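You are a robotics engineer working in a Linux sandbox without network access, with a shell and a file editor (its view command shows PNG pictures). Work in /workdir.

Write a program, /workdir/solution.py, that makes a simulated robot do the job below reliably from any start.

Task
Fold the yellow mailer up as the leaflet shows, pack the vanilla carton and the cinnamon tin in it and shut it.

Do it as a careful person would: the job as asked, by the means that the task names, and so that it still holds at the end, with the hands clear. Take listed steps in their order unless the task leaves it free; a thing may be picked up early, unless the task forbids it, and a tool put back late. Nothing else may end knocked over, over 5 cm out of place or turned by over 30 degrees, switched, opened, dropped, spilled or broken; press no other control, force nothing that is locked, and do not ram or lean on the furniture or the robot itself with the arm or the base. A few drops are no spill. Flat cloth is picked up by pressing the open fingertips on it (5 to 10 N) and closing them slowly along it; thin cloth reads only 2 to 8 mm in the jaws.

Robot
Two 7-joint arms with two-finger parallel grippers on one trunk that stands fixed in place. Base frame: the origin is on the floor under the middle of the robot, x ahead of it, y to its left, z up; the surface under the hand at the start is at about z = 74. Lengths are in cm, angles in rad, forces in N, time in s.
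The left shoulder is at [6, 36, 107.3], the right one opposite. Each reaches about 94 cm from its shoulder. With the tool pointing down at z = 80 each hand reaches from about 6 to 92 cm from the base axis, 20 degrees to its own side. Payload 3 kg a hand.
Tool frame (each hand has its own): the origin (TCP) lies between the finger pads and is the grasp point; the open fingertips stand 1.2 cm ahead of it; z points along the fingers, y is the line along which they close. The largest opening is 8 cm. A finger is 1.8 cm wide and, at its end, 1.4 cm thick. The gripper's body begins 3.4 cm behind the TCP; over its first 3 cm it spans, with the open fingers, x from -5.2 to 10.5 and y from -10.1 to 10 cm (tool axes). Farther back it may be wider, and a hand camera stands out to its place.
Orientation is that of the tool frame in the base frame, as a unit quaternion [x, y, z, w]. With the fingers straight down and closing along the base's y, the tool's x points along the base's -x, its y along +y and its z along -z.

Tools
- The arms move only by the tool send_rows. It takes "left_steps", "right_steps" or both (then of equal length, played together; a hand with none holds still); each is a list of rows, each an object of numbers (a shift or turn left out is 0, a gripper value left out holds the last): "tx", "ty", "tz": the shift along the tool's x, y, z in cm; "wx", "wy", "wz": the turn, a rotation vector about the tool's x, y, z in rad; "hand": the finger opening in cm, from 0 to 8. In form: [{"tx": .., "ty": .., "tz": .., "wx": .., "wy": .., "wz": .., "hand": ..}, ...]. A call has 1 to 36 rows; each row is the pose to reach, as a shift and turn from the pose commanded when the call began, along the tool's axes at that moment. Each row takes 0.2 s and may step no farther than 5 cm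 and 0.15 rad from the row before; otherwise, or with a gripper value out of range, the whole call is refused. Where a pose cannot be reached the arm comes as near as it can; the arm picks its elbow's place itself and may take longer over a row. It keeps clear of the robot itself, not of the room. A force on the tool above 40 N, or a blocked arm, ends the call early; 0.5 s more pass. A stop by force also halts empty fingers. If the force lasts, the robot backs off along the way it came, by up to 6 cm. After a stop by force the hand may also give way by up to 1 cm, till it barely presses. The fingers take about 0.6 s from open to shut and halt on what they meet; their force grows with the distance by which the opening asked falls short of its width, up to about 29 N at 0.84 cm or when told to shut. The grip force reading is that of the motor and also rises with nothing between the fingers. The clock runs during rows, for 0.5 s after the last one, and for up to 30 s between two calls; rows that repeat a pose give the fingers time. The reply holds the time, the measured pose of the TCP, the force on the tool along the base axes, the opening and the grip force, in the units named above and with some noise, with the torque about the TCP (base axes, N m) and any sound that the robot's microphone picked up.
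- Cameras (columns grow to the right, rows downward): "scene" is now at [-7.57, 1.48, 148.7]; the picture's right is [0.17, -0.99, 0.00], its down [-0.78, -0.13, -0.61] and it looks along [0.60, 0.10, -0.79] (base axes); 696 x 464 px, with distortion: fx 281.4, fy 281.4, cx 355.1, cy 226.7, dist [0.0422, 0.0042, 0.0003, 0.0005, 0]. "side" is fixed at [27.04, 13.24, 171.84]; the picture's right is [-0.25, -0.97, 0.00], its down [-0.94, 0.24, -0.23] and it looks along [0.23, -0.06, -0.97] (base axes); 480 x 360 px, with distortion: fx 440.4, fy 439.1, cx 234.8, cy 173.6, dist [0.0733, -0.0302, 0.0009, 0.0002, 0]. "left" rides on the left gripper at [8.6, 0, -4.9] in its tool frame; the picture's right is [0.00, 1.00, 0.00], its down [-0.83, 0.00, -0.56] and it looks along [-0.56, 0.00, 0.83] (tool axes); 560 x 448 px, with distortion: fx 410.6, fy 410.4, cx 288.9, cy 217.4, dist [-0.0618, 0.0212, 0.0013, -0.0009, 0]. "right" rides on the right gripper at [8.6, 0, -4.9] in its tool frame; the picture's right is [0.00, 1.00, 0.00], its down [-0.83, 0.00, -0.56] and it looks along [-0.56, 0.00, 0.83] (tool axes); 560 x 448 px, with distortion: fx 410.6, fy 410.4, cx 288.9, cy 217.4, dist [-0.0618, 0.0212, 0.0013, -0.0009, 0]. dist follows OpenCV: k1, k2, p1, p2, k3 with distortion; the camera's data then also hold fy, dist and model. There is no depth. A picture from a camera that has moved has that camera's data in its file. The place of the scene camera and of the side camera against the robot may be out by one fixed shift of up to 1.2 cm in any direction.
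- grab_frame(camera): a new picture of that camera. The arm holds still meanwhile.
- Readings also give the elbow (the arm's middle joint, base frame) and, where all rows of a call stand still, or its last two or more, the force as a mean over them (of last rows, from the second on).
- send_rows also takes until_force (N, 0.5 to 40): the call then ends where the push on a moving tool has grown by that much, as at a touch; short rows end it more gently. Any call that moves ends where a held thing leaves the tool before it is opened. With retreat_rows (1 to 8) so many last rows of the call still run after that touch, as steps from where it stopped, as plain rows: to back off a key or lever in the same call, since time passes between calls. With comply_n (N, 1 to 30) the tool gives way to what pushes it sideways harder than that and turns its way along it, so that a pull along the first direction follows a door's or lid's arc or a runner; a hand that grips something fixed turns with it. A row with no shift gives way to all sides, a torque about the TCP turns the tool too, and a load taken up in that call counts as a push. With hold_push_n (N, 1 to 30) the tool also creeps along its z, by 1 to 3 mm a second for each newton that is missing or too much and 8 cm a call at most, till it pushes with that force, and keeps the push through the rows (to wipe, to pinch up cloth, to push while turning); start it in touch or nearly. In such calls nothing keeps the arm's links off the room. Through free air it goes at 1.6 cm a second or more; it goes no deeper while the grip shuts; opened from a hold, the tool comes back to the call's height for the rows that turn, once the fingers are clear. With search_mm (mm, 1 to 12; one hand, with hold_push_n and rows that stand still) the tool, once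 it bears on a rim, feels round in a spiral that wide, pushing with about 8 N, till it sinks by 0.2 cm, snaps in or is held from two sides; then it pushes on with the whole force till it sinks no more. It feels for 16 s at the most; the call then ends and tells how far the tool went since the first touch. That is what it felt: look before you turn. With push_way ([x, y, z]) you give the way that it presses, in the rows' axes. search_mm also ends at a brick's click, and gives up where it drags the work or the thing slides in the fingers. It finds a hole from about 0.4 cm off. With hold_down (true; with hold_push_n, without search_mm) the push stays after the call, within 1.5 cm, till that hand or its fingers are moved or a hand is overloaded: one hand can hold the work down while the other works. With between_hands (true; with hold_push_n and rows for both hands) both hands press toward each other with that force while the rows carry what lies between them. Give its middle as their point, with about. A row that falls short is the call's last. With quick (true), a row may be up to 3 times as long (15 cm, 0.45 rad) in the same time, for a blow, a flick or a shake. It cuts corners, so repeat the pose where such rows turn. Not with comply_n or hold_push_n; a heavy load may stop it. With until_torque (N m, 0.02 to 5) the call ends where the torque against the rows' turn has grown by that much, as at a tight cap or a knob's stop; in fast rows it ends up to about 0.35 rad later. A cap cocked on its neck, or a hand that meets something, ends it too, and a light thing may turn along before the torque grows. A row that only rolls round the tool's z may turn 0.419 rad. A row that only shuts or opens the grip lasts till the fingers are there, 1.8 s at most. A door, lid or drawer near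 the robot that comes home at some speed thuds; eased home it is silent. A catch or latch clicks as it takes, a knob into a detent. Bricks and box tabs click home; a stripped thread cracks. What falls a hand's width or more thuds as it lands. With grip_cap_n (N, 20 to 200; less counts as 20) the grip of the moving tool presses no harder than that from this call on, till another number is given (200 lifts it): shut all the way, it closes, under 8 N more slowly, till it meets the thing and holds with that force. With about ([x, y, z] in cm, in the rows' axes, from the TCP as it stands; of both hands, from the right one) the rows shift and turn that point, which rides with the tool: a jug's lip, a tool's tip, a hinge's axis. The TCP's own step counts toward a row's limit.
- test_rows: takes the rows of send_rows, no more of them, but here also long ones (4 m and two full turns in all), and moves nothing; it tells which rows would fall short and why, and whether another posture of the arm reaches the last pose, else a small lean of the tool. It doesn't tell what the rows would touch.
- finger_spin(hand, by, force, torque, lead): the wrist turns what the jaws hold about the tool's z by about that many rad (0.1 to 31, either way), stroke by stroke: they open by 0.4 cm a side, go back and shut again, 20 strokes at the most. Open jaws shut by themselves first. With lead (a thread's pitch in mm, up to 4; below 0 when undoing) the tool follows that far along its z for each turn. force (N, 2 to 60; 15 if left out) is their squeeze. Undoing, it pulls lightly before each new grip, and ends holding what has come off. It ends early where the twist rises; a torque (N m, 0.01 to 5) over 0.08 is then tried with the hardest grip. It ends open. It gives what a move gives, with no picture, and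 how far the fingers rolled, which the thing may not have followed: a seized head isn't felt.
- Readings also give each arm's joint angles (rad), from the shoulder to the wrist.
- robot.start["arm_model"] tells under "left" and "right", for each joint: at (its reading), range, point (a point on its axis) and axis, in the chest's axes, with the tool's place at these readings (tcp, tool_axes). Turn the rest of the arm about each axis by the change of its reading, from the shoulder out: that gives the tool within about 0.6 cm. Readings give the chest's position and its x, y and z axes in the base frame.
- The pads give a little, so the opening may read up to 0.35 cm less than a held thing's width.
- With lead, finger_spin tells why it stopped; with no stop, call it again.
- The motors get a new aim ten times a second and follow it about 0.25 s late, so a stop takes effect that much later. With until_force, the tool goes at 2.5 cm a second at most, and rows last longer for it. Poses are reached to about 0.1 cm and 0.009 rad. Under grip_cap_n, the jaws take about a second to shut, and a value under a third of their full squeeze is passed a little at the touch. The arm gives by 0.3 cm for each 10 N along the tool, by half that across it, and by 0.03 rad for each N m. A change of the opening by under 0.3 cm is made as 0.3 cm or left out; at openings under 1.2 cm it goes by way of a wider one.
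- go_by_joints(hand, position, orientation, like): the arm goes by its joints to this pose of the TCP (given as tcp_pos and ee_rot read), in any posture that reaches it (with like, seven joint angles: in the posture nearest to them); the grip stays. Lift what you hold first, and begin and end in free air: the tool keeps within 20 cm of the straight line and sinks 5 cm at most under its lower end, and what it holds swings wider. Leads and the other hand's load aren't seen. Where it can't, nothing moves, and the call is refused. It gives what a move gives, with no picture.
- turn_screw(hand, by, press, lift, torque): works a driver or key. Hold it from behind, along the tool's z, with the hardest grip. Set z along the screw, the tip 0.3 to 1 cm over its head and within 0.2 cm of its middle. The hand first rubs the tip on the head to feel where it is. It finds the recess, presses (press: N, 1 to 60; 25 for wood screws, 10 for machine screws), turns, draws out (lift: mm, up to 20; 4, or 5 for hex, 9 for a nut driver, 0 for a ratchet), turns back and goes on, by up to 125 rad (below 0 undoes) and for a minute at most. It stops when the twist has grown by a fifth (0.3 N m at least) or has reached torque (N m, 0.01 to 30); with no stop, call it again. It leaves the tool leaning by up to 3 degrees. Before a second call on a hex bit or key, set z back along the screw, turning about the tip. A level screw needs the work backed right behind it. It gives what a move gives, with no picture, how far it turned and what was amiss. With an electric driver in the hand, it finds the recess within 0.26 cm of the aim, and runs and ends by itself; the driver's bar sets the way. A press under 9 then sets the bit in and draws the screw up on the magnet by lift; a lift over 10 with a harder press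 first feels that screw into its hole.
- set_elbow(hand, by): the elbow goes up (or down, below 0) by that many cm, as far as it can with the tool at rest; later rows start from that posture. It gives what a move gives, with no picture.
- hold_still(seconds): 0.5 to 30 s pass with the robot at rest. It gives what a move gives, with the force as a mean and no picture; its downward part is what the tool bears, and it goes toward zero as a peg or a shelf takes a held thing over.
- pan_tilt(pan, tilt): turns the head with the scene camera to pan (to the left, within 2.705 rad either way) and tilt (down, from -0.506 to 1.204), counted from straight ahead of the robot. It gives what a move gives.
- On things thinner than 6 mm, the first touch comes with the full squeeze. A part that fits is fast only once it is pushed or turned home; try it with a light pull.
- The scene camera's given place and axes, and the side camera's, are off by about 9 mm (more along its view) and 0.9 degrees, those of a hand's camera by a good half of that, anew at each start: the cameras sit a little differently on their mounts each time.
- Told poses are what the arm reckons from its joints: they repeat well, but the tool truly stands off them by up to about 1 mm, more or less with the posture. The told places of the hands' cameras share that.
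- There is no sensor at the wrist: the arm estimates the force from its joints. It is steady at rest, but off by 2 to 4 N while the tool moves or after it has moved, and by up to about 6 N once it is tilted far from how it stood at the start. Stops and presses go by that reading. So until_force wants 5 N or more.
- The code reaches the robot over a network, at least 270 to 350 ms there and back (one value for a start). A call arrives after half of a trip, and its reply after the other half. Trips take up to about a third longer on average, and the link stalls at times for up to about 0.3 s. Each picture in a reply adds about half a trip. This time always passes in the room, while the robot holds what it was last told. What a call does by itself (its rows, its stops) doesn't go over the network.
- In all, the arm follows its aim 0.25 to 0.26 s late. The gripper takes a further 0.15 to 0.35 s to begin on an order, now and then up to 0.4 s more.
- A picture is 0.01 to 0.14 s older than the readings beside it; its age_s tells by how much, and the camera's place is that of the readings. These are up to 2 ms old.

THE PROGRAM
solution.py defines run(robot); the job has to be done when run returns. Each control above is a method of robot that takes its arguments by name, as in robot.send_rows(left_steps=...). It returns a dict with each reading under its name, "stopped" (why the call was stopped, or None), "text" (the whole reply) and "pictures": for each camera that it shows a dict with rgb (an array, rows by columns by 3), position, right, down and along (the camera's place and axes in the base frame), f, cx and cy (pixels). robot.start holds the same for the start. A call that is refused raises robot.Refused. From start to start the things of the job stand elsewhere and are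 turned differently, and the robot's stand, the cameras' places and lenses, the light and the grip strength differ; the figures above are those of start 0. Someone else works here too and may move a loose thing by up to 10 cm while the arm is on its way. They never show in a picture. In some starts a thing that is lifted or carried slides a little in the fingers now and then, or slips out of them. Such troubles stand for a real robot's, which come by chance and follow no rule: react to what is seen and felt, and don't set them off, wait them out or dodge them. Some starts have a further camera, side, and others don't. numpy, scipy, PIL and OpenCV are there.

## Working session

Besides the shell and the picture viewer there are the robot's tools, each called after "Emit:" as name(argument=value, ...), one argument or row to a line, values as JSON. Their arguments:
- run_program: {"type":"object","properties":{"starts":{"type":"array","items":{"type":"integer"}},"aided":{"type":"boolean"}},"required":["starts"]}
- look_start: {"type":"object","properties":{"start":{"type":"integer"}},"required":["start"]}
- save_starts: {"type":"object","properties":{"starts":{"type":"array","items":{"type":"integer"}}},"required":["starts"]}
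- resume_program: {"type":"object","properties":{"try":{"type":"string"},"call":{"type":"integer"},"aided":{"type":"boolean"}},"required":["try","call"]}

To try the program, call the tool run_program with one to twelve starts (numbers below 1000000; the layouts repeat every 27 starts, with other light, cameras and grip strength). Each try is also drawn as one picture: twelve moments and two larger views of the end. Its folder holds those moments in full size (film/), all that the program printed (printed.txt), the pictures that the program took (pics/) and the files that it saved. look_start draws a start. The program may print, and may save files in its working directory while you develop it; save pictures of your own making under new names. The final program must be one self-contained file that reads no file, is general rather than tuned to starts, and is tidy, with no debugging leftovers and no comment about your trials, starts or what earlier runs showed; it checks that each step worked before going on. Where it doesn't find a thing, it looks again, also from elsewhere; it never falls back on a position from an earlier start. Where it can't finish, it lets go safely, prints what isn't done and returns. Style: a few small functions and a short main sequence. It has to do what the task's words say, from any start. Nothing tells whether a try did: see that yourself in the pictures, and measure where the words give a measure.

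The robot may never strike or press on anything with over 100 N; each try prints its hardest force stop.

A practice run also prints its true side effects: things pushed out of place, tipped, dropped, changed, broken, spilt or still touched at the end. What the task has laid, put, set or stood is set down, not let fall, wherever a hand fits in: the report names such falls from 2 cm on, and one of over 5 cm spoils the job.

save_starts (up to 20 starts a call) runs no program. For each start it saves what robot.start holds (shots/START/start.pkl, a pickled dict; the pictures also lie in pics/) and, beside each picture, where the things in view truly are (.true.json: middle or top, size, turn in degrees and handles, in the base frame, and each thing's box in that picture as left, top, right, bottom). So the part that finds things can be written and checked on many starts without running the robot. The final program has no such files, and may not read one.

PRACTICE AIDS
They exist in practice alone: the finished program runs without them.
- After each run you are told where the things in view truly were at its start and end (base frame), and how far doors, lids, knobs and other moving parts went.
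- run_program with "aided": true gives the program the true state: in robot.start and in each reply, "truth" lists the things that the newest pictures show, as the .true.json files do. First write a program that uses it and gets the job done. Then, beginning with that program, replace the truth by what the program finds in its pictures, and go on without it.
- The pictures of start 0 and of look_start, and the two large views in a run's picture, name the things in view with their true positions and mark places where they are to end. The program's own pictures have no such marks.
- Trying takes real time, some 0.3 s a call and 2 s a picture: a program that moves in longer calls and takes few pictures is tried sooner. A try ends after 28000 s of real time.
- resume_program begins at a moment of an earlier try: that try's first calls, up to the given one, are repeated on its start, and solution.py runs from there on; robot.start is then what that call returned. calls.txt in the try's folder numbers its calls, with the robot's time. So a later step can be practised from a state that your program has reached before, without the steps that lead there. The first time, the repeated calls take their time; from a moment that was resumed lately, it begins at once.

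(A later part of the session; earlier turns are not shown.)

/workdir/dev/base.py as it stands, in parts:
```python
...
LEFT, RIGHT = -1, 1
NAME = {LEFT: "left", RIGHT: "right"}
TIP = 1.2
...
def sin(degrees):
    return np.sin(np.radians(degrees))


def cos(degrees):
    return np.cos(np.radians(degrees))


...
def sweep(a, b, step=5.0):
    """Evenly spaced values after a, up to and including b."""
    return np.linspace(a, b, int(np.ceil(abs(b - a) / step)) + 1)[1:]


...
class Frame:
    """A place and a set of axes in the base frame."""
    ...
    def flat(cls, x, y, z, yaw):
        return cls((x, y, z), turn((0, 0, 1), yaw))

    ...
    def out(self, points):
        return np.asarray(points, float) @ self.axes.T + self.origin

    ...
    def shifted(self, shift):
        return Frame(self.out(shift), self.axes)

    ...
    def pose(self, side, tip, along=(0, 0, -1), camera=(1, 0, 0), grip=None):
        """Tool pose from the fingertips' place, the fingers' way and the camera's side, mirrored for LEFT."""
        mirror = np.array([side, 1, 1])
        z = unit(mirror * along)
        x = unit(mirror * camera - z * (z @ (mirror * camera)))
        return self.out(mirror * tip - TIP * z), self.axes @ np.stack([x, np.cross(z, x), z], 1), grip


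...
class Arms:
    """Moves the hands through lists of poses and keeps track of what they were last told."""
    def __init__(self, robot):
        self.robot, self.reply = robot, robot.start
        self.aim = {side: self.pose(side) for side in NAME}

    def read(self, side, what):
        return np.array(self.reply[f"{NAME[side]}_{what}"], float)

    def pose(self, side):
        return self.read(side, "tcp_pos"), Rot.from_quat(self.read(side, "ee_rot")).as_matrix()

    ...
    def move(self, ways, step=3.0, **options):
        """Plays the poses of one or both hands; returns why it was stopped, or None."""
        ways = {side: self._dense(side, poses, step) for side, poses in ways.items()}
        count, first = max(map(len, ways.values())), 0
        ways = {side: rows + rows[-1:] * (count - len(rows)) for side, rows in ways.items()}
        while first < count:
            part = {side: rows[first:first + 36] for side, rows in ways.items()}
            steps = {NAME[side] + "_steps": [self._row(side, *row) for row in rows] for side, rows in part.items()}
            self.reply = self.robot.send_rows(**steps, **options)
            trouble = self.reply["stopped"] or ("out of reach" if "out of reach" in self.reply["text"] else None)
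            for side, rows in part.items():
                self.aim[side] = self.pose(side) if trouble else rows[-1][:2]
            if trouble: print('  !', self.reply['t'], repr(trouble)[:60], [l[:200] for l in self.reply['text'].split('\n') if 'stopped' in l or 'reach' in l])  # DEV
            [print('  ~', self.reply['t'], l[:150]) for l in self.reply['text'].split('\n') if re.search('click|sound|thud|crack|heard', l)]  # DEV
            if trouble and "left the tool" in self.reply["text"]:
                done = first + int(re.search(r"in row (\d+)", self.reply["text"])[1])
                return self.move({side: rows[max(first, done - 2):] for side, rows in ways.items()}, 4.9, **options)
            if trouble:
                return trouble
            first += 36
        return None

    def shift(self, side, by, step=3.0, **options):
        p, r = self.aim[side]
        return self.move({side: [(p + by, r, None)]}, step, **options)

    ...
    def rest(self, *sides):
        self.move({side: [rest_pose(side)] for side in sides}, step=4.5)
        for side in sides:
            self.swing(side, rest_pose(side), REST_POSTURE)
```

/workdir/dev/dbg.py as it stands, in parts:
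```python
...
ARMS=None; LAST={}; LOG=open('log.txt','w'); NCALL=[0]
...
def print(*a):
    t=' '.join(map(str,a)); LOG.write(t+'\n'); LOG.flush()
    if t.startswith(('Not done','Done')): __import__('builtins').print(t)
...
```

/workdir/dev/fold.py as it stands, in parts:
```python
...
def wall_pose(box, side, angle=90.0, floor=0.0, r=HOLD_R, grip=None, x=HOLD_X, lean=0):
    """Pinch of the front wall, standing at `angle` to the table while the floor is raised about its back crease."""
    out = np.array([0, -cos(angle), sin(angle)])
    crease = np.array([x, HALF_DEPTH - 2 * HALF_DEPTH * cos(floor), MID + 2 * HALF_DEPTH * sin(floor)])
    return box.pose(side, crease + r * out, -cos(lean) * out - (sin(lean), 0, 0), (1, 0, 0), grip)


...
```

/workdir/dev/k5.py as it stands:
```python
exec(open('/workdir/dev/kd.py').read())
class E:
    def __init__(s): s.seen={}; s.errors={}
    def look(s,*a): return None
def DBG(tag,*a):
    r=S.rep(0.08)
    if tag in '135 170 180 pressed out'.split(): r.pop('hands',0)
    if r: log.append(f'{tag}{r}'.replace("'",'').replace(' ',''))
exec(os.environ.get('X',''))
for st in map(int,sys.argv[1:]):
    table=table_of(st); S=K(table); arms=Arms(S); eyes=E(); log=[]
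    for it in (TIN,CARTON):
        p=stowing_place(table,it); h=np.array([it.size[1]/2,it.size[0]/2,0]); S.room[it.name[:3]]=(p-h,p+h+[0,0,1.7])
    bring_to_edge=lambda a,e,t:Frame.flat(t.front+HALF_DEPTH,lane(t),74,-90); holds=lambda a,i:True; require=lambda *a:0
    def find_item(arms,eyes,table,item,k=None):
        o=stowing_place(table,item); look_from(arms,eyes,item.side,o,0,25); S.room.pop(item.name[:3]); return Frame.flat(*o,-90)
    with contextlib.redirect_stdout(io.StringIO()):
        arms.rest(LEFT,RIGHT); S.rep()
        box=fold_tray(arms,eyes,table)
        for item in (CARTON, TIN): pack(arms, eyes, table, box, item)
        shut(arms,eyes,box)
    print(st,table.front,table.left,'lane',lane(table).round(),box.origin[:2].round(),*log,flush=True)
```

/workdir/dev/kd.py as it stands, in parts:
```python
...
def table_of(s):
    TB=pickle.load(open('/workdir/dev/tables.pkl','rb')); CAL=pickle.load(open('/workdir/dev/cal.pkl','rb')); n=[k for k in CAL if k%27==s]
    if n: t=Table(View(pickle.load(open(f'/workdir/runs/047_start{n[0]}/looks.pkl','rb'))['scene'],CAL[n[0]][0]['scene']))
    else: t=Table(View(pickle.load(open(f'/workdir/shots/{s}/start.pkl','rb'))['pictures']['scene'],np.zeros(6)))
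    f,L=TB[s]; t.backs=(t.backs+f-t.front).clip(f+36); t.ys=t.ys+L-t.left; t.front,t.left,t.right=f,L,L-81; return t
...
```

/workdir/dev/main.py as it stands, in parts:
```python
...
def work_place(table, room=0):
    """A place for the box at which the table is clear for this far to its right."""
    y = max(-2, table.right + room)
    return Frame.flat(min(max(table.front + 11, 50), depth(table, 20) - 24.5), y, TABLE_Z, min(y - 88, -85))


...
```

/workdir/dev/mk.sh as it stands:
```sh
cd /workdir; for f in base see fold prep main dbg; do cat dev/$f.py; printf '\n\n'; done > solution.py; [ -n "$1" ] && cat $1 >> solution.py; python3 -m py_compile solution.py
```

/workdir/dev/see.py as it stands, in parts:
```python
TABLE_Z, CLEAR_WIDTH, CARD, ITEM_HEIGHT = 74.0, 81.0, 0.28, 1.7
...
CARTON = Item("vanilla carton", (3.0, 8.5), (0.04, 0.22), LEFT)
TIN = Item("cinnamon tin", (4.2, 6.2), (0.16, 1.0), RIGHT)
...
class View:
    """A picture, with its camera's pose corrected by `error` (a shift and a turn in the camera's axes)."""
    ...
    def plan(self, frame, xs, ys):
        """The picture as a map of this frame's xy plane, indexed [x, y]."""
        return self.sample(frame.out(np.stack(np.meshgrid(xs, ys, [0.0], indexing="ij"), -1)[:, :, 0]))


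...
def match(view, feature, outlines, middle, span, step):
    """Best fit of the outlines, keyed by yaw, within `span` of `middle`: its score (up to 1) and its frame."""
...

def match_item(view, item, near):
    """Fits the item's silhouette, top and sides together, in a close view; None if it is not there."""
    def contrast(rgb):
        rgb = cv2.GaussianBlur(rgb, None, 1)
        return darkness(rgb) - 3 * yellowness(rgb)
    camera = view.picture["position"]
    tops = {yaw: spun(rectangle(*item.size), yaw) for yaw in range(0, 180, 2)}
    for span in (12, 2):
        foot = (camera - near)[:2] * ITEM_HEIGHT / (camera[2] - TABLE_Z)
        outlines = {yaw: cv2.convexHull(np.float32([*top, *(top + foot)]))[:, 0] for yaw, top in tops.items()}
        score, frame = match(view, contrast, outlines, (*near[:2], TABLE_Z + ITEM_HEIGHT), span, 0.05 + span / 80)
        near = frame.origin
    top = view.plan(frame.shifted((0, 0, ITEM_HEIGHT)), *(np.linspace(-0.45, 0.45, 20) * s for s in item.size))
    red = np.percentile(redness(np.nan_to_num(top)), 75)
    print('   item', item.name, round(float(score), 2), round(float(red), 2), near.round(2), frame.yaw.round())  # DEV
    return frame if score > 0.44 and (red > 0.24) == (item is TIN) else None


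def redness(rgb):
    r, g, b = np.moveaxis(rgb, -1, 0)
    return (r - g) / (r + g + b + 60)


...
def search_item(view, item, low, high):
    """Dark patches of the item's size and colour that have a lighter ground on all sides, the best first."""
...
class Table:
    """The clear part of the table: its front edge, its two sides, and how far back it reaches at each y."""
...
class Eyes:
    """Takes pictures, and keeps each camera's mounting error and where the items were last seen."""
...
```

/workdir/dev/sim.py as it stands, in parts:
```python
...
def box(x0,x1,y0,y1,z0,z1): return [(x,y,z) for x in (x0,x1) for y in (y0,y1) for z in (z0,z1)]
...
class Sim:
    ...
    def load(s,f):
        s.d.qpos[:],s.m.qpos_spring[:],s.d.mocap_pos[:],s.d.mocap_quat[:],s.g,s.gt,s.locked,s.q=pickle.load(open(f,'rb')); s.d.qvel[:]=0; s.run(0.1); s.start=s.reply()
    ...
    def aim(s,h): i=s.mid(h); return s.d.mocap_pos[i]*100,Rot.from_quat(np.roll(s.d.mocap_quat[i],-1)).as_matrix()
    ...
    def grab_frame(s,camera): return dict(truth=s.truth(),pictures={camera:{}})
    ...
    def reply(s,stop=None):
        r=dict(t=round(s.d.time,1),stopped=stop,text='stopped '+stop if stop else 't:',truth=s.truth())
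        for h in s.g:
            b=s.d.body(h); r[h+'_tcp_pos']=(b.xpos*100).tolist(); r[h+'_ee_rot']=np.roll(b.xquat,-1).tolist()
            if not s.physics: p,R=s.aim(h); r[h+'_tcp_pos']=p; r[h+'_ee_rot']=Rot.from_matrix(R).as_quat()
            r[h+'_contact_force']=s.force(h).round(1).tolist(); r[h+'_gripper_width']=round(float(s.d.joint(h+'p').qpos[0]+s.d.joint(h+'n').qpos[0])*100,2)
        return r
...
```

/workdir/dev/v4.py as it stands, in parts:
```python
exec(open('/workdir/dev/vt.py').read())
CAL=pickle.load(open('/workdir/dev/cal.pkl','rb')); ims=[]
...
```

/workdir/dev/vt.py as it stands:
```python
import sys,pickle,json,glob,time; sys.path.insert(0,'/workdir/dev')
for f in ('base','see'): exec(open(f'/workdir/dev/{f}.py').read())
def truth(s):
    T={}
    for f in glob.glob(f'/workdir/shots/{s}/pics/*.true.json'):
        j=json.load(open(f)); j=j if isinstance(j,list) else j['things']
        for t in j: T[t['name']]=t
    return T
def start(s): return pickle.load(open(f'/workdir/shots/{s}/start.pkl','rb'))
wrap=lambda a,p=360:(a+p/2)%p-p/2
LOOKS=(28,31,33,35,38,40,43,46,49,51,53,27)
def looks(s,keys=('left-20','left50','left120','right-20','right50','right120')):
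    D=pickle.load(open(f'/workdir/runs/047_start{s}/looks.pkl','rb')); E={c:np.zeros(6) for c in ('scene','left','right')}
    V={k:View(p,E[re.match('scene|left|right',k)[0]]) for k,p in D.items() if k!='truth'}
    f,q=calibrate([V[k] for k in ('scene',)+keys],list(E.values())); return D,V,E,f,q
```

View /workdir/runs/048_start33/film.png

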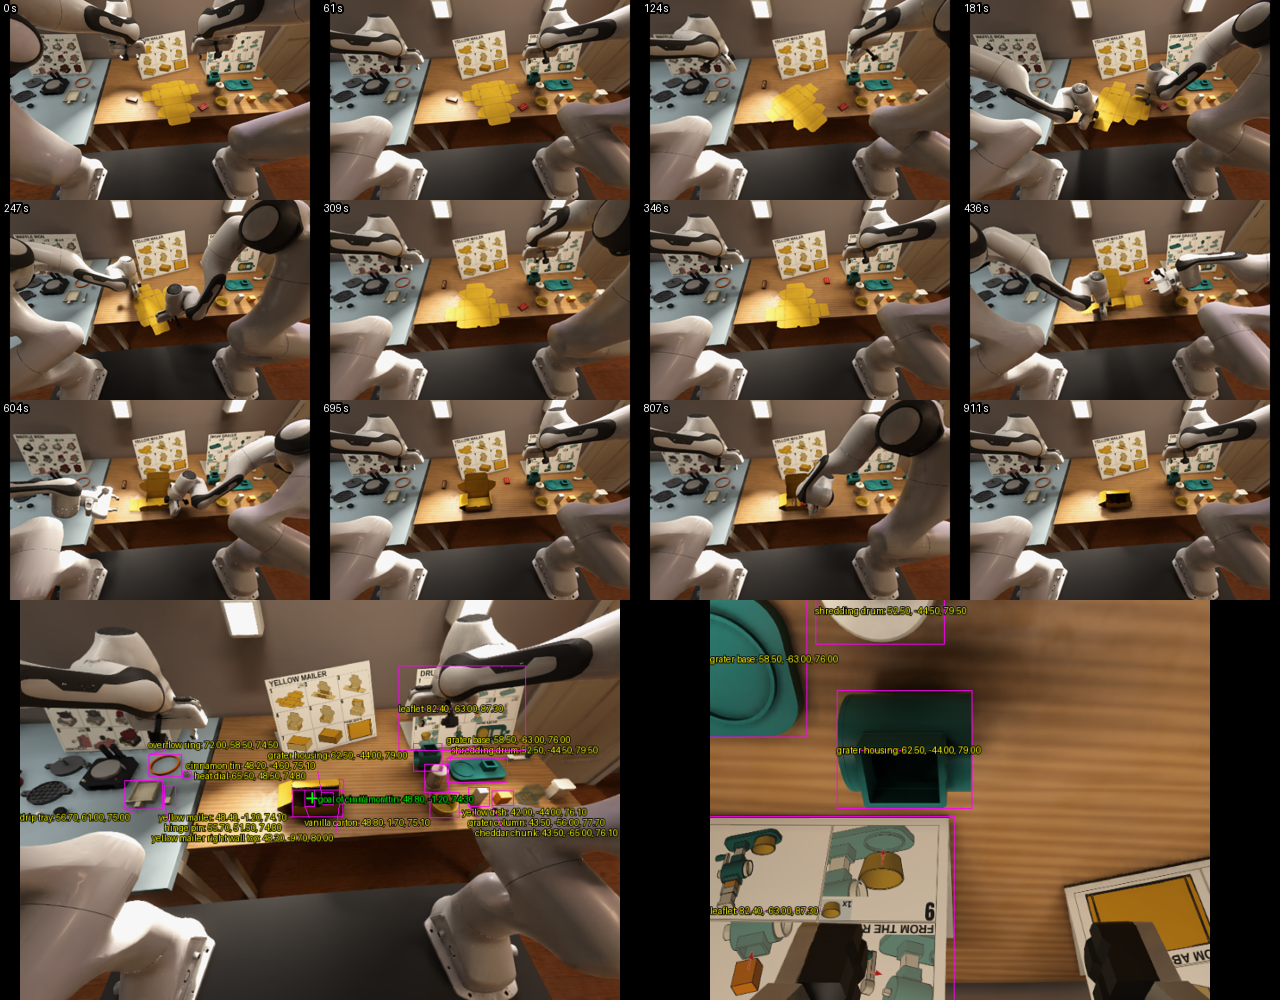

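```bash
cd /workdir
awk '$0 ~ /t? ?(51[0-9]|5[2-7][0-9]|6[3-6][0-9])\./' runs/048_start33/calls.txt | cut -c1-70 | head -70
```

```text
243 513.0 s send_rows
244 514.5 s go_by_joints
245 514.8 s grab_frame
246 516.6 s send_rows
247 521.8 s send_rows
248 523.9 s send_rows
249 524.2 s grab_frame
250 527.0 s send_rows
251 527.3 s grab_frame
252 531.1 s send_rows
253 531.4 s grab_frame
254 534.4 s send_rows
255 538.8 s send_rows
256 539.1 s grab_frame
257 542.7 s send_rows
258 546.9 s send_rows
259 550.4 s send_rows
260 553.3 s send_rows
261 554.7 s send_rows
262 555.0 s grab_frame
263 559.0 s send_rows
264 560.5 s send_rows
265 560.8 s grab_frame
266 562.5 s send_rows
267 564.1 s send_rows
268 564.5 s grab_frame
269 567.3 s send_rows
270 567.6 s grab_frame
271 570.6 s send_rows
272 573.2 s send_rows
273 575.5 s send_rows
274 577.6 s go_by_joints
275 578.0 s grab_frame
276 579.7 s send_rows
299 633.1 s send_rows
300 637.5 s send_rows
301 637.8 s grab_frame
302 640.6 s send_rows
303 644.9 s send_rows
304 648.3 s send_rows
305 650.5 s send_rows
306 652.0 s send_rows
307 652.3 s grab_frame
308 656.2 s send_rows
309 657.8 s send_rows
310 658.1 s grab_frame
311 660.4 s send_rows
312 662.0 s send_rows
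313 662.4 s grab_frame
314 665.2 s send_rows
315 665.5 s grab_frame
316 669.0 s send_rows
```

```bash
cd /workdir; python3 - <<'E'
s=open('dev/base.py').read()
old=s[s.index("            for side, rows in part.items():\n                self.aim"):s.index("    def shift(")]
new='''            if trouble: print('  !', self.reply['t'], [l[:130] for l in self.reply['text'].split('\\n') if 'stopped' in l or 'reach' in l])  # DEV
            [print('  ~', self.reply['t'], l[:150]) for l in self.reply['text'].split('\\n') if re.search('click|sound|thud|crack|heard', l)]  # DEV
            self.clicks += self.reply["text"].count("click")
            if trouble:
                idle = {side: [(*self.aim[side], None)] for side in NAME if side not in ways}
                self.aim = {side: self.pose(side) for side in NAME}
                if "left the tool" not in self.reply["text"]:
                    return trouble
                done = first + int(re.search(r"in row (\\d+)", self.reply["text"])[1])
                return self.move({side: rows[max(first, done - 2):] for side, rows in ways.items()} | idle, 4.9, **options)
            self.aim.update({side: rows[-1][:2] for side, rows in part.items()})
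            first += 36
        return None

'''
s=s.replace(old,new).replace("self.robot, self.reply = robot, robot.start","self.robot, self.reply, self.clicks = robot, robot.start, 0")
open('dev/base.py','w').write(s)
E
cat >> dev/dbg.py <<'E'
def ANG(tag,*keys):
    a={}
    for cam in CAMS_ORDER():
        T=ARMS.robot.grab_frame(camera=cam)['truth']; T=T if isinstance(T,list) else T['things']
        a.update({''.join(w[0] for w in t['name'].split()[2:]):t['now'] for t in T if 'now' in t and 'mailer' in t['name']})
        if all(k in a for k in keys): break
    f=lambda h:'%s %s'%(','.join('%d'%round(v) for v in ARMS.read(h,'contact_force')),ARMS.read(h,'gripper_width'))
    print(tag,*[f'{k}={a.get(k)}' for k in keys],'L',f(LEFT),'R',f(RIGHT))
def CAMS_ORDER(): return [c for c in ('side','scene') if c in CAMS or c=='scene']
def BEGIN(robot,side=True):
    global ARMS,CAMS; ARMS=Arms(robot); CAMS=['side']*side; robot.start.setdefault('truth',[]); return ARMS,Eyes(robot)
def TABLE(run):
    t=Table.__new__(Table); t.__dict__.update(pickle.load(open(f'/workdir/runs/{run}/table.pkl','rb'))); return t
E
python3 -c "
exec(open('/workdir/dev/kd.py').read())
t=Table.__new__(Table); t.__dict__.update(pickle.load(open('/workdir/runs/048_start33/table.pkl','rb')))
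for r in (0,43,39): p=work_place(t,r); print(p.origin.tolist(),p.yaw)
"
cat > dev/e1.py <<'E'
def run(robot):
    arms,eyes=BEGIN(robot); side=RIGHT; box=work_place(TABLE('048_start33'),43)
    def clamp(x, z, tilt, opening, y=-0.6):
        middle = (x - opening / 2 * cos(tilt), y, z + opening / 2 * sin(tilt))
        return box.pose(side, middle, (-sin(tilt), 0, -cos(tilt)), (0, -1, 0), opening)
    arms.aim[LEFT]=wall_pose(box.shifted((0,0,-0.4)),LEFT,angle=93.3,x=7.4,r=1.4,lean=8)[:2]; arms.aim[RIGHT]=clamp(9.1,2.6,0,4.3)[:2]
    A=lambda t:ANG(t,'fw','bw','row','rwt','riw')
    A('135')
    arms.move({side: [clamp(9.35, 2.9, -10, 4.3)] + [clamp(9.35, 2.7, -10, w) for w in sweep(4.3, 2.8, 0.3)]}); A('2.8')
    arms.move({side: [clamp(9.35, 2.7, -10, w) for w in sweep(2.8,2, 0.3)]}); A('2')
    arms.move({side: [clamp(9.35, 2.7, -10, w) for w in sweep(2,1.35, 0.3)]}); A('1.35')
    arms.move({side: [clamp(9.2, 2.6, -6, 1.35), clamp(9.15, 2.5, 0, 1.35)]}); A('up')
    for z in (1.7,1.4,1.2,1.0,0.8):
        arms.move({side: [clamp(9.15, z, 0, 1.35)]},step=0.15); A(z)
E
sh dev/mk.sh dev/e1.py
```

```text
[45.75, -2.0, 74.0] -89.99999999999999
[45.75, 3.0, 74.0] -85.0
[45.75, -1.0, 74.0] -89.00000000000001
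```

Emit:
resume_program(
  try="048_start33",
  call=262,
  aided=true,
)

```text
start 33: the program ran to its end; ended at 558 s after 29 calls; force stops 9, the hardest at 69 N; side effects: none; picture: runs/049_start33/film.png
truly, at the start (base frame, cm): yellow mailer middle [56.0, -10.7, 74.1], turned 97.0 degrees; vanilla carton middle [51.0, 18.1, 74.8], turned -111.0 degrees; yellow mailer inside top [55.6, -10.8, 74.3], turned 97.0 degrees; cinnamon tin middle [40.4, -31.4, 74.8], turned 118.0 degrees; yellow mailer right inner wall middle [53.7, 7.4, 74.1], turned to 0.0 degrees (shut 90.0, open 0.0); shredding drum middle [52.5, -44.5, 79.5], turned -90.0 degrees; yellow mailer right wall top middle [54.1, 4.2, 74.1], turned to 0.0 degrees (shut 90.0, open 0.0); yellow mailer right front ear middle [62.8, 1.1, 74.1], turned to -0.0 degrees (shut 90.0, open 0.0); yellow mailer right outer wall middle [54.5, 1.0, 74.1], turned to -0.0 degrees (shut 90.0, open 0.0); grater housing middle [62.5, -44.0, 79.0], turned -90.0 degrees; yellow mailer left inner wall middle [58.2, -28.9, 74.1], turned to 0.0 degrees (shut 90.0, open 0.0); yellow mailer left wall top middle [57.8, -25.7, 74.1], turned to 0.0 degrees (shut 90.0, open 0.0); yellow mailer left back ear middle [49.1, -22.5, 74.1], turned to 0.0 degrees (shut 90.0, open 0.0); yellow mailer left outer wall middle [57.4, -22.4, 74.1], turned to -0.0 degrees (shut 90.0, open 0.0); yellow mailer right back ear middle [46.5, -1.0, 74.1], turned to 0.0 degrees (shut 90.0, open 0.0); yellow mailer left lid wing middle [40.7, -22.6, 74.1], turned to 0.0 degrees (shut 90.0, open 0.0)
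truly, at the end (base frame, cm): yellow mailer middle [30.4, 0.0, 74.1], turned -91.0 degrees; vanilla carton middle [66.5, 25.0, 74.8], turned 0.0 degrees; yellow mailer inside top [30.8, 0.0, 74.3], turned -91.0 degrees; cinnamon tin middle [66.5, -25.0, 74.8], turned -179.0 degrees; yellow mailer left back ear middle [38.7, 10.8, 74.2], turned to 0.2 degrees (shut 90.0, open 0.0); yellow mailer right lid wing middle [46.9, -10.0, 74.2], turned to 1.2 degrees (shut 90.0, open 0.0); yellow mailer lid middle [46.9, -0.2, 74.2], turned to -0.0 degrees (shut 90.0, open 0.0); yellow mailer left lid wing middle [47.0, 9.7, 74.2], turned to 0.3 degrees (shut 90.0, open 0.0); yellow mailer back wall middle [38.7, -0.1, 74.2], turned to -0.5 degrees (shut 90.0, open 0.0); yellow mailer right back ear middle [38.5, -10.9, 74.2], turned to 0.5 degrees (shut 90.0, open 0.0); yellow mailer left outer wall middle [30.5, 11.8, 74.1], turned to 0.0 degrees (shut 90.0, open 0.0); yellow mailer tuck flap middle [54.7, -0.2, 74.2], turned to 1.3 degrees (shut 90.0, open 0.0); yellow mailer left wall top middle [30.5, 15.1, 74.1], turned to 0.3 degrees (shut 90.0, open 0.0); yellow mailer left inner wall middle [30.5, 18.3, 74.2], turned to 0.3 degrees (shut 90.0, open 0.0); yellow mailer left front ear middle [23.0, 10.9, 76.0], turned to 0.3 degrees (shut 90.0, open 0.0); yellow mailer right outer wall middle [30.2, -11.8, 74.1], turned to 0.0 degrees (shut 90.0, open 0.0)
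truly, parts that move: yellow mailer right inner wall turns from 90 (shut) to 0 (open) degrees: 0 at the start, -0.2 to 11.9 on the way, 0.7 at the end; yellow mailer right wall top turns from 90 (shut) to 0 (open) degrees: 0 at the start, -0.3 to 8.2 on the way, 1 at the end; yellow mailer right front ear turns from 90 (shut) to 0 (open) degrees: -0 at the start, -0.4 to 0.6 on the way, -0.4 at the end; yellow mailer right outer wall turns from 90 (shut) to 0 (open) degrees: -0 at the start, -5.2 to 3.6 on the way, 0 at the end; yellow mailer left inner wall turns from 90 (shut) to 0 (open) degrees: 0 at the start, 0 to 0.4 on the way, 0.3 at the end; yellow mailer left wall top turns from 90 (shut) to 0 (open) degrees: 0 at the start, 0 to 0.3 on the way, 0.3 at the end; yellow mailer left back ear turns from 90 (shut) to 0 (open) degrees: 0 at the start, 0 to 1.3 on the way, 0.2 at the end; yellow mailer left outer wall turns from 90 (shut) to 0 (open) degrees: -0 at the start, -0.3 to 0.4 on the way, 0 at the end
```

```bash
cd /workdir; ls runs/048_start49/pics | tr '\n' ' '; cat > dev/e1.py <<'E'
def run(robot):
    arms,eyes=BEGIN(robot,False); arms.rest(LEFT,RIGHT)
    T=robot.grab_frame(camera='scene')['truth']; T=T if isinstance(T,list) else T['things']; m=[t for t in T if t['name']=='yellow mailer'][0]
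    b=Frame.flat(*m['centre'][:2],74,m['yaw']); out=[]
    for side in NAME:
        for p,cam in (((0,0),0),((0,0),90),((0,0),160),((12,0),90),((-12,0),90),((0,14),90)):
            q=b.out((*p,0)); pose=lambda z:Frame.flat(q[0],q[1],74,-90).pose(side,(0,0,z),camera=(sin(cam),-cos(cam),0),grip=0)
            arms.move({side:[pose(5),pose(0.6)]},4.5); free=arms.pose(side)[0][2]-TIP-74-0.6
            s=arms.move({side:[pose(0.13)]},0.06); print(NAME[side],q[:2].round(),cam,'free %.2f contact %.2f'%(free,arms.pose(side)[0][2]-TIP-74),arms.read(side,'contact_force').round(),s)
            arms.move({side:[pose(5)]})
        arms.rest(side)
E
sh dev/mk.sh dev/e1.py
```

```text
000_left.json 000_left.png 000_right.json 000_right.png 000_scene.json 000_scene.png 000_side.json 000_side.png 005_scene.json 005_scene.png 007_left.json 007_left.png 010_left.json 010_left.png 013_left.json 013_left.png 018_right.json 018_right.png 021_right.json 021_right.png 023_right.json 023_right.png 027_scene.json 027_scene.png 029_right.json 029_right.png 033_scene.json 033_scene.png 035_left.json 035_left.png 039_scene.json 039_scene.png 040_side.json 040_side.png 041_scene.json 041_scene.png 043_left.json 043_left.png 055_scene.json 055_scene.png 057_left.json 057_left.png 069_scene.json 069_scene.png 071_left.json 071_left.png 081_scene.json 081_scene.png 083_left.json 083_left.png 
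```

Emit:
run_program(
  starts=[33,49,35],
  aided=true,
)

```text
start 33: the program ran to its end; ended at 98 s after 44 calls; force stops 0; side effects: none; picture: runs/050_start33/film.png
truly, at the start (base frame, cm): yellow mailer middle [56.0, -10.7, 74.1], turned 97.0 degrees; vanilla carton middle [51.0, 18.1, 74.8], turned -111.0 degrees; yellow mailer inside top [55.6, -10.8, 74.3], turned 97.0 degrees; cinnamon tin middle [40.4, -31.4, 74.8], turned 118.0 degrees; yellow mailer right inner wall middle [53.7, 7.4, 74.1], turned to 0.0 degrees (shut 90.0, open 0.0); shredding drum middle [52.5, -44.5, 79.5], turned -90.0 degrees; yellow mailer right wall top middle [54.1, 4.2, 74.1], turned to 0.0 degrees (shut 90.0, open 0.0); yellow mailer right front ear middle [62.8, 1.1, 74.1], turned to -0.0 degrees (shut 90.0, open 0.0); yellow mailer right outer wall middle [54.5, 1.0, 74.1], turned to -0.0 degrees (shut 90.0, open 0.0); grater housing middle [62.5, -44.0, 79.0], turned -90.0 degrees; yellow mailer left inner wall middle [58.2, -28.9, 74.1], turned to 0.0 degrees (shut 90.0, open 0.0); yellow mailer left wall top middle [57.8, -25.7, 74.1], turned to 0.0 degrees (shut 90.0, open 0.0); yellow mailer left back ear middle [49.1, -22.5, 74.1], turned to 0.0 degrees (shut 90.0, open 0.0); yellow mailer left outer wall middle [57.4, -22.4, 74.1], turned to -0.0 degrees (shut 90.0, open 0.0); yellow mailer right back ear middle [46.5, -1.0, 74.1], turned to 0.0 degrees (shut 90.0, open 0.0); yellow mailer left lid wing middle [40.7, -22.6, 74.1], turned to 0.0 degrees (shut 90.0, open 0.0)
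truly, at the end (base frame, cm): yellow mailer middle [55.9, -10.8, 74.2], turned 97.0 degrees; vanilla carton middle [51.0, 18.1, 74.8], turned -111.0 degrees; yellow mailer inside top [55.5, -10.9, 74.3], turned 97.0 degrees; cinnamon tin middle [40.4, -31.4, 74.8], turned 118.0 degrees; grater housing middle [62.5, -44.0, 79.0], turned -90.0 degrees; shredding drum middle [52.5, -44.5, 79.5], turned -90.0 degrees; heat dial middle [65.5, 48.5, 74.8], turned -90.0 degrees; yellow mailer left inner wall middle [58.2, -29.0, 74.2], turned to -0.0 degrees (shut 90.0, open 0.0); hinge pin middle [55.7, 51.5, 74.8], turned -90.0 degrees; yellow mailer left wall top middle [57.8, -25.8, 74.2], turned to 0.1 degrees (shut 90.0, open 0.0); yellow dish middle [42.0, -44.0, 76.1], turned -90.0 degrees; yellow mailer left outer wall middle [57.4, -22.5, 74.2], turned to -0.0 degrees (shut 90.0, open 0.0); grater column middle [43.5, -56.0, 77.7], turned -90.0 degrees; yellow mailer left front ear middle [65.4, -20.6, 74.2], turned to 0.0 degrees (shut 90.0, open 0.0); yellow mailer left back ear middle [49.1, -22.6, 74.2], turned to 0.0 degrees (shut 90.0, open 0.0); drip tray middle [56.7, 61.0, 75.0], turned -90.0 degrees
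truly, parts that move: yellow mailer right inner wall turns from 90 (shut) to 0 (open) degrees: 0 at the start, 0 to 0 on the way, -0 at the end; yellow mailer right wall top turns from 90 (shut) to 0 (open) degrees: 0 at the start, 0 to 0 on the way, 0 at the end; yellow mailer right front ear turns from 90 (shut) to 0 (open) degrees: -0 at the start, -0 to -0 on the way, 0 at the end; yellow mailer right outer wall turns from 90 (shut) to 0 (open) degrees: -0 at the start, -0 to -0 on the way, 0 at the end; yellow mailer left inner wall turns from 90 (shut) to 0 (open) degrees: 0 at the start, 0 to 0 on the way, -0 at the end; yellow mailer left wall top turns from 90 (shut) to 0 (open) degrees: 0 at the start, 0 to 0.1 on the way, 0.1 at the end; yellow mailer left back ear turns from 90 (shut) to 0 (open) degrees: 0 at the start, 0 to 0 on the way, 0 at the end; yellow mailer left outer wall turns from 90 (shut) to 0 (open) degrees: -0 at the start, -0 to -0 on the way, -0 at the end

start 49: the program ran to its end; ended at 102 s after 44 calls; force stops 0; side effects: none; picture: runs/050_start49/film.png
truly, at the start (base frame, cm): yellow mailer middle [51.7, -6.1, 74.1], turned -86.0 degrees; vanilla carton middle [58.1, 21.2, 74.8], turned 19.0 degrees; yellow mailer inside top [52.1, -6.0, 74.3], turned -86.0 degrees; cinnamon tin middle [73.0, -24.5, 74.8], turned -99.0 degrees; shredding drum middle [57.5, -54.5, 79.5], turned -90.0 degrees; yellow mailer left inner wall middle [50.4, 12.2, 74.1], turned to 0.0 degrees (shut 90.0, open 0.0); yellow mailer right inner wall middle [52.9, -24.3, 74.1], turned to 0.0 degrees (shut 90.0, open 0.0); yellow mailer left wall top middle [50.7, 9.0, 74.1], turned to 0.0 degrees (shut 90.0, open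 0.0); yellow mailer left outer wall middle [50.9, 5.7, 74.1], turned to -0.0 degrees (shut 90.0, open 0.0); yellow mailer right wall top middle [52.7, -21.1, 74.1], turned to 0.0 degrees (shut 90.0, open 0.0); yellow mailer left back ear middle [59.1, 5.3, 74.1], turned to 0.0 degrees (shut 90.0, open 0.0); yellow mailer right outer wall middle [52.5, -17.8, 74.1], turned to -0.0 degrees (shut 90.0, open 0.0); grater housing middle [67.5, -54.0, 79.0], turned -90.0 degrees; yellow mailer left front ear middle [42.7, 4.2, 74.1], turned to -0.0 degrees (shut 90.0, open 0.0); yellow dish middle [47.0, -54.0, 76.1], turned -90.0 degrees; yellow mailer right back ear middle [60.6, -16.3, 74.1], turned to 0.0 degrees (shut 90.0, open 0.0)
truly, at the end (base frame, cm): yellow mailer middle [51.6, -6.0, 74.2], turned -86.0 degrees; vanilla carton middle [58.1, 21.2, 74.8], turned 19.0 degrees; yellow mailer inside top [52.0, -6.0, 74.3], turned -86.0 degrees; cinnamon tin middle [73.0, -24.5, 74.8], turned -99.0 degrees; hinge pin middle [60.7, 41.5, 74.8], turned -90.0 degrees; shredding drum middle [57.5, -54.5, 79.5], turned -90.0 degrees; grater housing middle [67.5, -54.0, 79.0], turned -90.0 degrees; heat dial middle [70.5, 38.5, 74.8], turned -90.0 degrees; drip tray middle [61.7, 51.0, 75.0], turned -90.0 degrees; yellow mailer right inner wall middle [52.9, -24.3, 74.2], turned to -0.0 degrees (shut 90.0, open 0.0); yellow dish middle [47.0, -54.0, 76.1], turned -90.0 degrees; overflow ring middle [77.0, 48.5, 74.5], turned -90.0 degrees; yellow mailer right wall top middle [52.7, -21.1, 74.2], turned to 0.0 degrees (shut 90.0, open 0.0); yellow mailer right outer wall middle [52.4, -17.8, 74.2], turned to 0.0 degrees (shut 90.0, open 0.0); yellow mailer right back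 ear middle [60.6, -16.3, 74.2], turned to 0.0 degrees (shut 90.0, open 0.0); grater column middle [48.5, -66.0, 77.7], turned -90.0 degrees
truly, parts that move: yellow mailer left inner wall turns from 90 (shut) to 0 (open) degrees: 0 at the start, 0 to 0 on the way, -0 at the end; yellow mailer right inner wall turns from 90 (shut) to 0 (open) degrees: 0 at the start, 0 to 0 on the way, -0 at the end; yellow mailer left wall top turns from 90 (shut) to 0 (open) degrees: 0 at the start, 0 to 0 on the way, 0 at the end; yellow mailer left outer wall turns from 90 (shut) to 0 (open) degrees: -0 at the start, -0 to -0 on the way, 0 at the end; yellow mailer right wall top turns from 90 (shut) to 0 (open) degrees: 0 at the start, 0 to 0 on the way, 0 at the end; yellow mailer left back ear turns from 90 (shut) to 0 (open) degrees: 0 at the start, 0 to 0 on the way, 0 at the end; yellow mailer right outer wall turns from 90 (shut) to 0 (open) degrees: -0 at the start, -0 to -0 on the way, 0 at the end; yellow mailer left front ear turns from 90 (shut) to 0 (open) degrees: -0 at the start, -0 to -0 on the way, 0 at the end

start 35: the program ran to its end; ended at 99 s after 44 calls; force stops 0; side effects: none; picture: runs/050_start35/film.png
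truly, at the start (base frame, cm): yellow mailer middle [53.9, -17.3, 74.1], turned -69.0 degrees; vanilla carton middle [64.0, 15.4, 74.8], turned -6.0 degrees; yellow mailer inside top [54.2, -17.2, 74.3], turned -69.0 degrees; cinnamon tin middle [45.6, -46.7, 74.8], turned -76.0 degrees; yellow mailer left inner wall middle [47.2, -0.2, 74.1], turned to 0.0 degrees (shut 90.0, open 0.0); yellow mailer left wall top middle [48.4, -3.2, 74.1], turned to 0.0 degrees (shut 90.0, open 0.0); yellow mailer left outer wall middle [49.6, -6.3, 74.1], turned to -0.0 degrees (shut 90.0, open 0.0); yellow mailer left back ear middle [57.6, -4.2, 74.1], turned to 0.0 degrees (shut 90.0, open 0.0); yellow mailer left front ear middle [42.3, -10.1, 74.1], turned to -0.0 degrees (shut 90.0, open 0.0); shredding drum middle [57.5, -59.5, 79.5], turned -90.0 degrees; yellow mailer right inner wall middle [60.5, -34.4, 74.1], turned to 0.0 degrees (shut 90.0, open 0.0); yellow mailer left lid wing middle [65.8, -2.1, 74.1], turned to 0.0 degrees (shut 90.0, open 0.0); yellow mailer right wall top middle [59.3, -31.4, 74.1], turned to 0.0 degrees (shut 90.0, open 0.0); yellow mailer right front ear middle [50.1, -30.4, 74.1], turned to -0.0 degrees (shut 90.0, open 0.0); yellow mailer right outer wall middle [58.1, -28.3, 74.1], turned to -0.0 degrees (shut 90.0, open 0.0); grater housing middle [67.5, -59.0, 79.0], turned -90.0 degrees
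truly, at the end (base frame, cm): yellow mailer middle [53.8, -17.3, 74.2], turned -69.0 degrees; vanilla carton middle [64.0, 15.4, 74.8], turned -6.0 degrees; yellow mailer inside top [54.2, -17.2, 74.3], turned -69.0 degrees; cinnamon tin middle [45.6, -46.7, 74.8], turned -76.0 degrees; hinge pin middle [60.7, 36.5, 74.8], turned -90.0 degrees; drip tray middle [61.7, 46.0, 75.0], turned -90.0 degrees; yellow mailer right inner wall middle [60.5, -34.4, 74.2], turned to -0.0 degrees (shut 90.0, open 0.0); yellow mailer right wall top middle [59.3, -31.4, 74.2], turned to 0.0 degrees (shut 90.0, open 0.0); heat dial middle [70.5, 33.5, 74.8], turned -90.0 degrees; yellow mailer right outer wall middle [58.1, -28.3, 74.2], turned to 0.0 degrees (shut 90.0, open 0.0); shredding drum middle [57.5, -59.5, 79.5], turned -90.0 degrees; yellow mailer right front ear middle [50.1, -30.4, 74.2], turned to 0.0 degrees (shut 90.0, open 0.0); grater housing middle [67.5, -59.0, 79.0], turned -90.0 degrees; yellow mailer right back ear middle [65.4, -24.5, 74.2], turned to 0.0 degrees (shut 90.0, open 0.0); overflow ring middle [77.0, 43.5, 74.5], turned -90.0 degrees; yellow dish middle [47.0, -59.0, 76.1], turned -90.0 degrees
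truly, parts that move: yellow mailer left inner wall turns from 90 (shut) to 0 (open) degrees: 0 at the start, 0 to 0 on the way, -0 at the end; yellow mailer left wall top turns from 90 (shut) to 0 (open) degrees: 0 at the start, 0 to 0 on the way, 0 at the end; yellow mailer left outer wall turns from 90 (shut) to 0 (open) degrees: -0 at the start, -0 to -0 on the way, -0 at the end; yellow mailer left back ear turns from 90 (shut) to 0 (open) degrees: 0 at the start, 0 to 0 on the way, 0 at the end; yellow mailer left front ear turns from 90 (shut) to 0 (open) degrees: -0 at the start, -0 to -0 on the way, 0 at the end; yellow mailer right inner wall turns from 90 (shut) to 0 (open) degrees: 0 at the start, 0 to 0 on the way, -0 at the end; yellow mailer left lid wing turns from 90 (shut) to 0 (open) degrees: 0 at the start, 0 to 0 on the way, 0 at the end; yellow mailer right wall top turns from 90 (shut) to 0 (open) degrees: 0 at the start, 0 to 0 on the way, 0 at the end
```

```bash
cd /workdir; for s in 33 49 35; do echo $s; awk '{printf "%s ", $0; if (NR%2==0) print ""}' runs/050_start$s/log.txt | sed 's/None//g; s/contact/c/g; s/free/f/g; s/  */ /g'; done; python3 -c "
import cv2,numpy as np
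a=cv2.imread('/workdir/runs/048_start49/pics/033_scene.png'); b=cv2.imread('/workdir/runs/048_start49/pics/035_left.png')
cv2.imwrite('/workdir/v/a.png',np.hstack([cv2.resize(a[120:344,180:520],None,fx=2,fy=2),b]))"
```

```text
33
left [ 56. -11.] 0 f 0.07 c 0.29 [-1. 2. 6.] left [ 56. -11.] 90 f 0.07 c 0.27 [-1. -0. 4.] 
left [ 56. -11.] 160 f -0.03 c 0.28 [-2. 2. 5.] left [55. 1.] 90 f 0.01 c 0.28 [0. 1. 4.] 
left [ 57. -23.] 90 f 0.01 c 0.34 [-1. 1. 5.] left [ 42. -12.] 90 f -0.01 c 0.27 [ 0. -0. 3.] 
right [ 56. -11.] 0 f -0.04 c 0.31 [-2. -0. 7.] right [ 56. -11.] 90 f -0.00 c 0.30 [-1. -1. 7.] 
right [ 56. -11.] 160 f -0.02 c 0.30 [-1. -1. 8.] right [55. 1.] 90 f 0.05 c 0.29 [-1. -2. 6.] 
right [ 57. -23.] 90 f -0.05 c 0.31 [-1. -2. 8.] right [ 42. -12.] 90 f 0.03 c 0.30 [-2. -0. 8.] 
49
left [52. -6.] 0 f -0.01 c 0.31 [-1. 0. 7.] left [52. -6.] 90 f -0.01 c 0.30 [-2. 1. 7.] 
left [52. -6.] 160 f 0.05 c 0.32 [-1. 2. 6.] left [ 53. -18.] 90 f -0.03 c 0.31 [1. 0. 9.] 
left [51. 6.] 90 f 0.06 c 0.33 [-1. -0. 6.] left [66. -5.] 90 f -0.00 c 0.33 [-2. 3. 6.] 
right [52. -6.] 0 f 0.06 c 0.42 [-1. -3. 5.] right [52. -6.] 90 f 0.03 c 0.40 [-2. -3. 9.] 
right [52. -6.] 160 f -0.04 c 0.42 [-2. -2. 8.] right [ 53. -18.] 90 f -0.02 c 0.38 [-2. -2. 9.] 
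right [51. 6.] 90 f -0.04 c 0.42 [-2. -4. 8.] right [66. -5.] 90 f 0.02 c 0.44 [-1. -2. 7.] 
35
left [ 54. -17.] 0 f -0.04 c 0.28 [0. 1. 2.] left [ 54. -17.] 90 f -0.03 c 0.26 [1. 1. 2.] 
left [ 54. -17.] 160 f 0.02 c 0.27 [0. 0. 2.] ! 36.6 ['left hand out of reach, approached as far as the arm can: row 7 (row 7: the arm would meet the other arm; short by 0.4 cm and 0.03'] 
 ! 39.2 ['left hand out of reach, approached as far as the arm can: row 9 (row 9: the arm would meet the other arm; short by 0.3 cm and 0.01'] left [ 58. -29.] 90 f 4.38 c 4.80 [-0. -0. -1.] out of reach 
 ! 40.2 ['left hand out of reach, approached as far as the arm can: row 1 (row 1: the arm is stretched; short by 1.0 cm and 0.105 rad)'] left [50. -6.] 90 f 0.04 c 0.28 [-0. 2. 1.] 
left [ 67. -12.] 90 f -0.00 c 0.27 [0. 0. 2.] right [ 54. -17.] 0 f 0.01 c 0.34 [-2. -2. 7.] 
right [ 54. -17.] 90 f -0.00 c 0.33 [-1. -2. 8.] right [ 54. -17.] 160 f 0.03 c 0.34 [-0. -0. 6.] 
right [ 58. -29.] 90 f 0.06 c 0.33 [-1. -1. 7.] right [50. -6.] 90 f 0.02 c 0.36 [-2. -1. 7.] 
right [ 67. -12.] 90 f 0.01 c 0.33 [-1. -0. 7.] 
```

View /workdir/v/a.png

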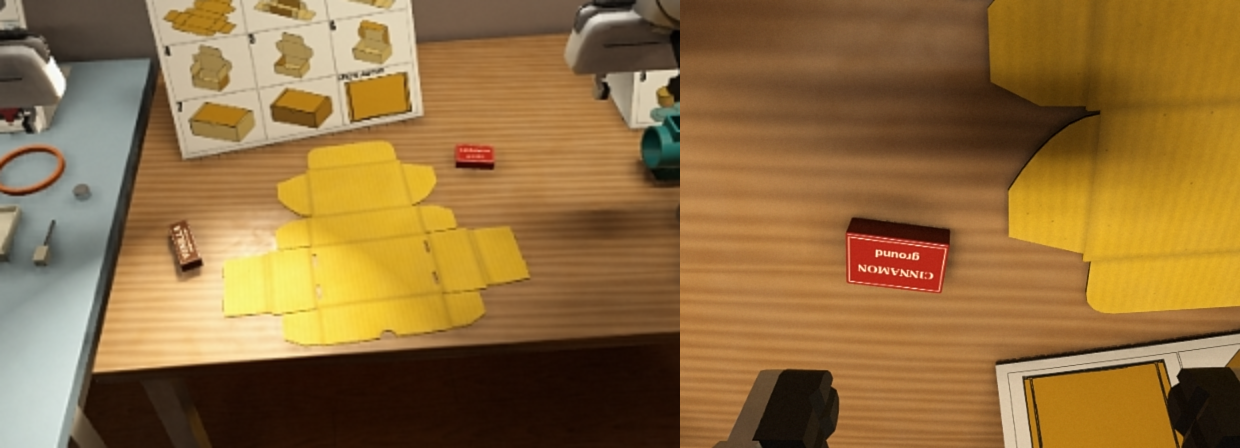

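```bash
cd /workdir; cat > dev/v5.py <<'E'
exec(open('/workdir/dev/vt.py').read())
import io,contextlib
CAL=pickle.load(open('/workdir/dev/cal.pkl','rb')); tiles=[]; neg=[]
src=open('/workdir/dev/see.py').read(); f=src[src.index('def match_item'):src.index('def redness')]
f=f[:f.index("    print(")]+"    return score,frame,red\n"; exec(f)
def feats(v,item,fr):
    top=np.nan_to_num(v.plan(fr.shifted((0,0,ITEM_HEIGHT)),*(np.arange(-0.4*s,0.4*s,0.06) for s in item.size)))
    g=np.log(top[...,1]+20); hp=cv2.GaussianBlur(g,None,1)-cv2.GaussianBlur(g,None,4)
    return hp.std(), np.nan_to_num(v.plan(fr.shifted((0,0,ITEM_HEIGHT)),np.arange(-3,3,0.1),np.arange(-5,5,0.1))).astype(np.uint8)
for s in LOOKS:
    D=pickle.load(open(f'/workdir/runs/047_start{s}/looks.pkl','rb')); E=CAL[s][0]; o=[]
    for item in (CARTON,TIN):
        n=NAME[item.side]; c=np.array(D['truth'][item.name]['centre']); c[2]=74
        for k in ('item0','item80'):
            v=View(D[n+k],E[n]); sc,fr,red=match_item(v,item,c); t,im=feats(v,item,fr); o.append('%.2f/%.2f/%.3f'%(sc,red,t)); tiles.append(im)
    b=Frame.flat(*CAL[s][1],CAL[s][2])
    for k,p in (('left-20',(-12,11,0)),('right-20',(12,11,0)),('left50',(-16,-9,0)),('right50',(12,23,0))):
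        v=View(D[k],E[re.match('left|right',k)[0]]); sc,fr,red=match_item(v,CARTON,b.out(p))
        if np.linalg.norm(fr.origin[:2]-D['truth'][CARTON.name]['centre'][:2])>3: neg.append((round(float(sc),2),round(float(red),2),round(float(feats(v,CARTON,fr)[0]),3)))
    g=search_item(View(D['scene'],E['scene']),CARTON,np.array([34,-50.]),np.array([82,35.])); d=lambda n:[i for i,p in enumerate(g) if np.linalg.norm(p[:2]-D['truth'][n]['centre'][:2])<3]
    print(s,*o,'rank',d(CARTON.name),'tin',d(TIN.name),len(g))
print(sorted(neg)[::-1][:14])
cv2.imwrite('/workdir/v/a.png',np.vstack([np.hstack(tiles[i:i+12]) for i in range(0,48,12)])[...,::-1])
E
python3 dev/v5.py
```

```text
28 0.54/0.14/0.186 0.54/0.10/0.117 0.68/0.45/0.206 0.74/0.39/0.166 rank [0] tin [] 18
31 0.48/0.09/0.058 0.68/0.13/0.101 0.74/0.44/0.185 0.75/0.37/0.152 rank [0] tin [2, 7] 17
33 0.55/0.10/0.074 0.61/0.16/0.124 0.76/0.44/0.190 0.73/0.37/0.157 rank [0] tin [4, 6] 18
35 0.62/0.18/0.246 0.62/0.13/0.149 0.80/0.44/0.183 0.73/0.39/0.161 rank [2] tin [] 21
38 0.58/0.14/0.177 0.65/0.10/0.134 0.70/0.43/0.194 0.73/0.36/0.149 rank [2] tin [6] 24
40 0.63/0.18/0.275 0.65/0.10/0.180 0.74/0.46/0.198 0.79/0.34/0.138 rank [4] tin [1] 28
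43 0.61/0.16/0.278 0.62/0.09/0.164 0.73/0.41/0.206 0.74/0.30/0.131 rank [0] tin [3, 14] 22
46 0.60/0.14/0.143 0.67/0.15/0.129 0.70/0.46/0.204 0.61/0.35/0.140 rank [0] tin [4] 30
49 0.66/0.16/0.195 0.65/0.15/0.153 0.71/0.42/0.199 0.76/0.39/0.162 rank [4] tin [0, 13] 31
51 0.59/0.19/0.239 0.63/0.13/0.186 0.75/0.46/0.191 0.76/0.35/0.140 rank [0] tin [] 17
53 0.59/0.18/0.226 0.65/0.15/0.182 0.76/0.45/0.186 0.73/0.34/0.135 rank [0] tin [] 24
27 0.57/0.12/0.109 0.61/0.11/0.101 0.76/0.45/0.193 0.77/0.32/0.134 rank [4] tin [5] 25
[(0.6, 0.45, 0.157), (0.58, 0.42, 0.183), (0.57, 0.4, 0.126), (0.55, 0.42, 0.119), (0.55, 0.38, 0.117), (0.53, 0.45, 0.141), (0.53, 0.06, 0.033), (0.52, 0.45, 0.165), (0.5, 0.4, 0.105), (0.49, 0.19, 0.043), (0.49, 0.17, 0.112), (0.47, 0.22, 0.016), (0.47, 0.11, 0.118), (0.45, 0.16, 0.029)]
```

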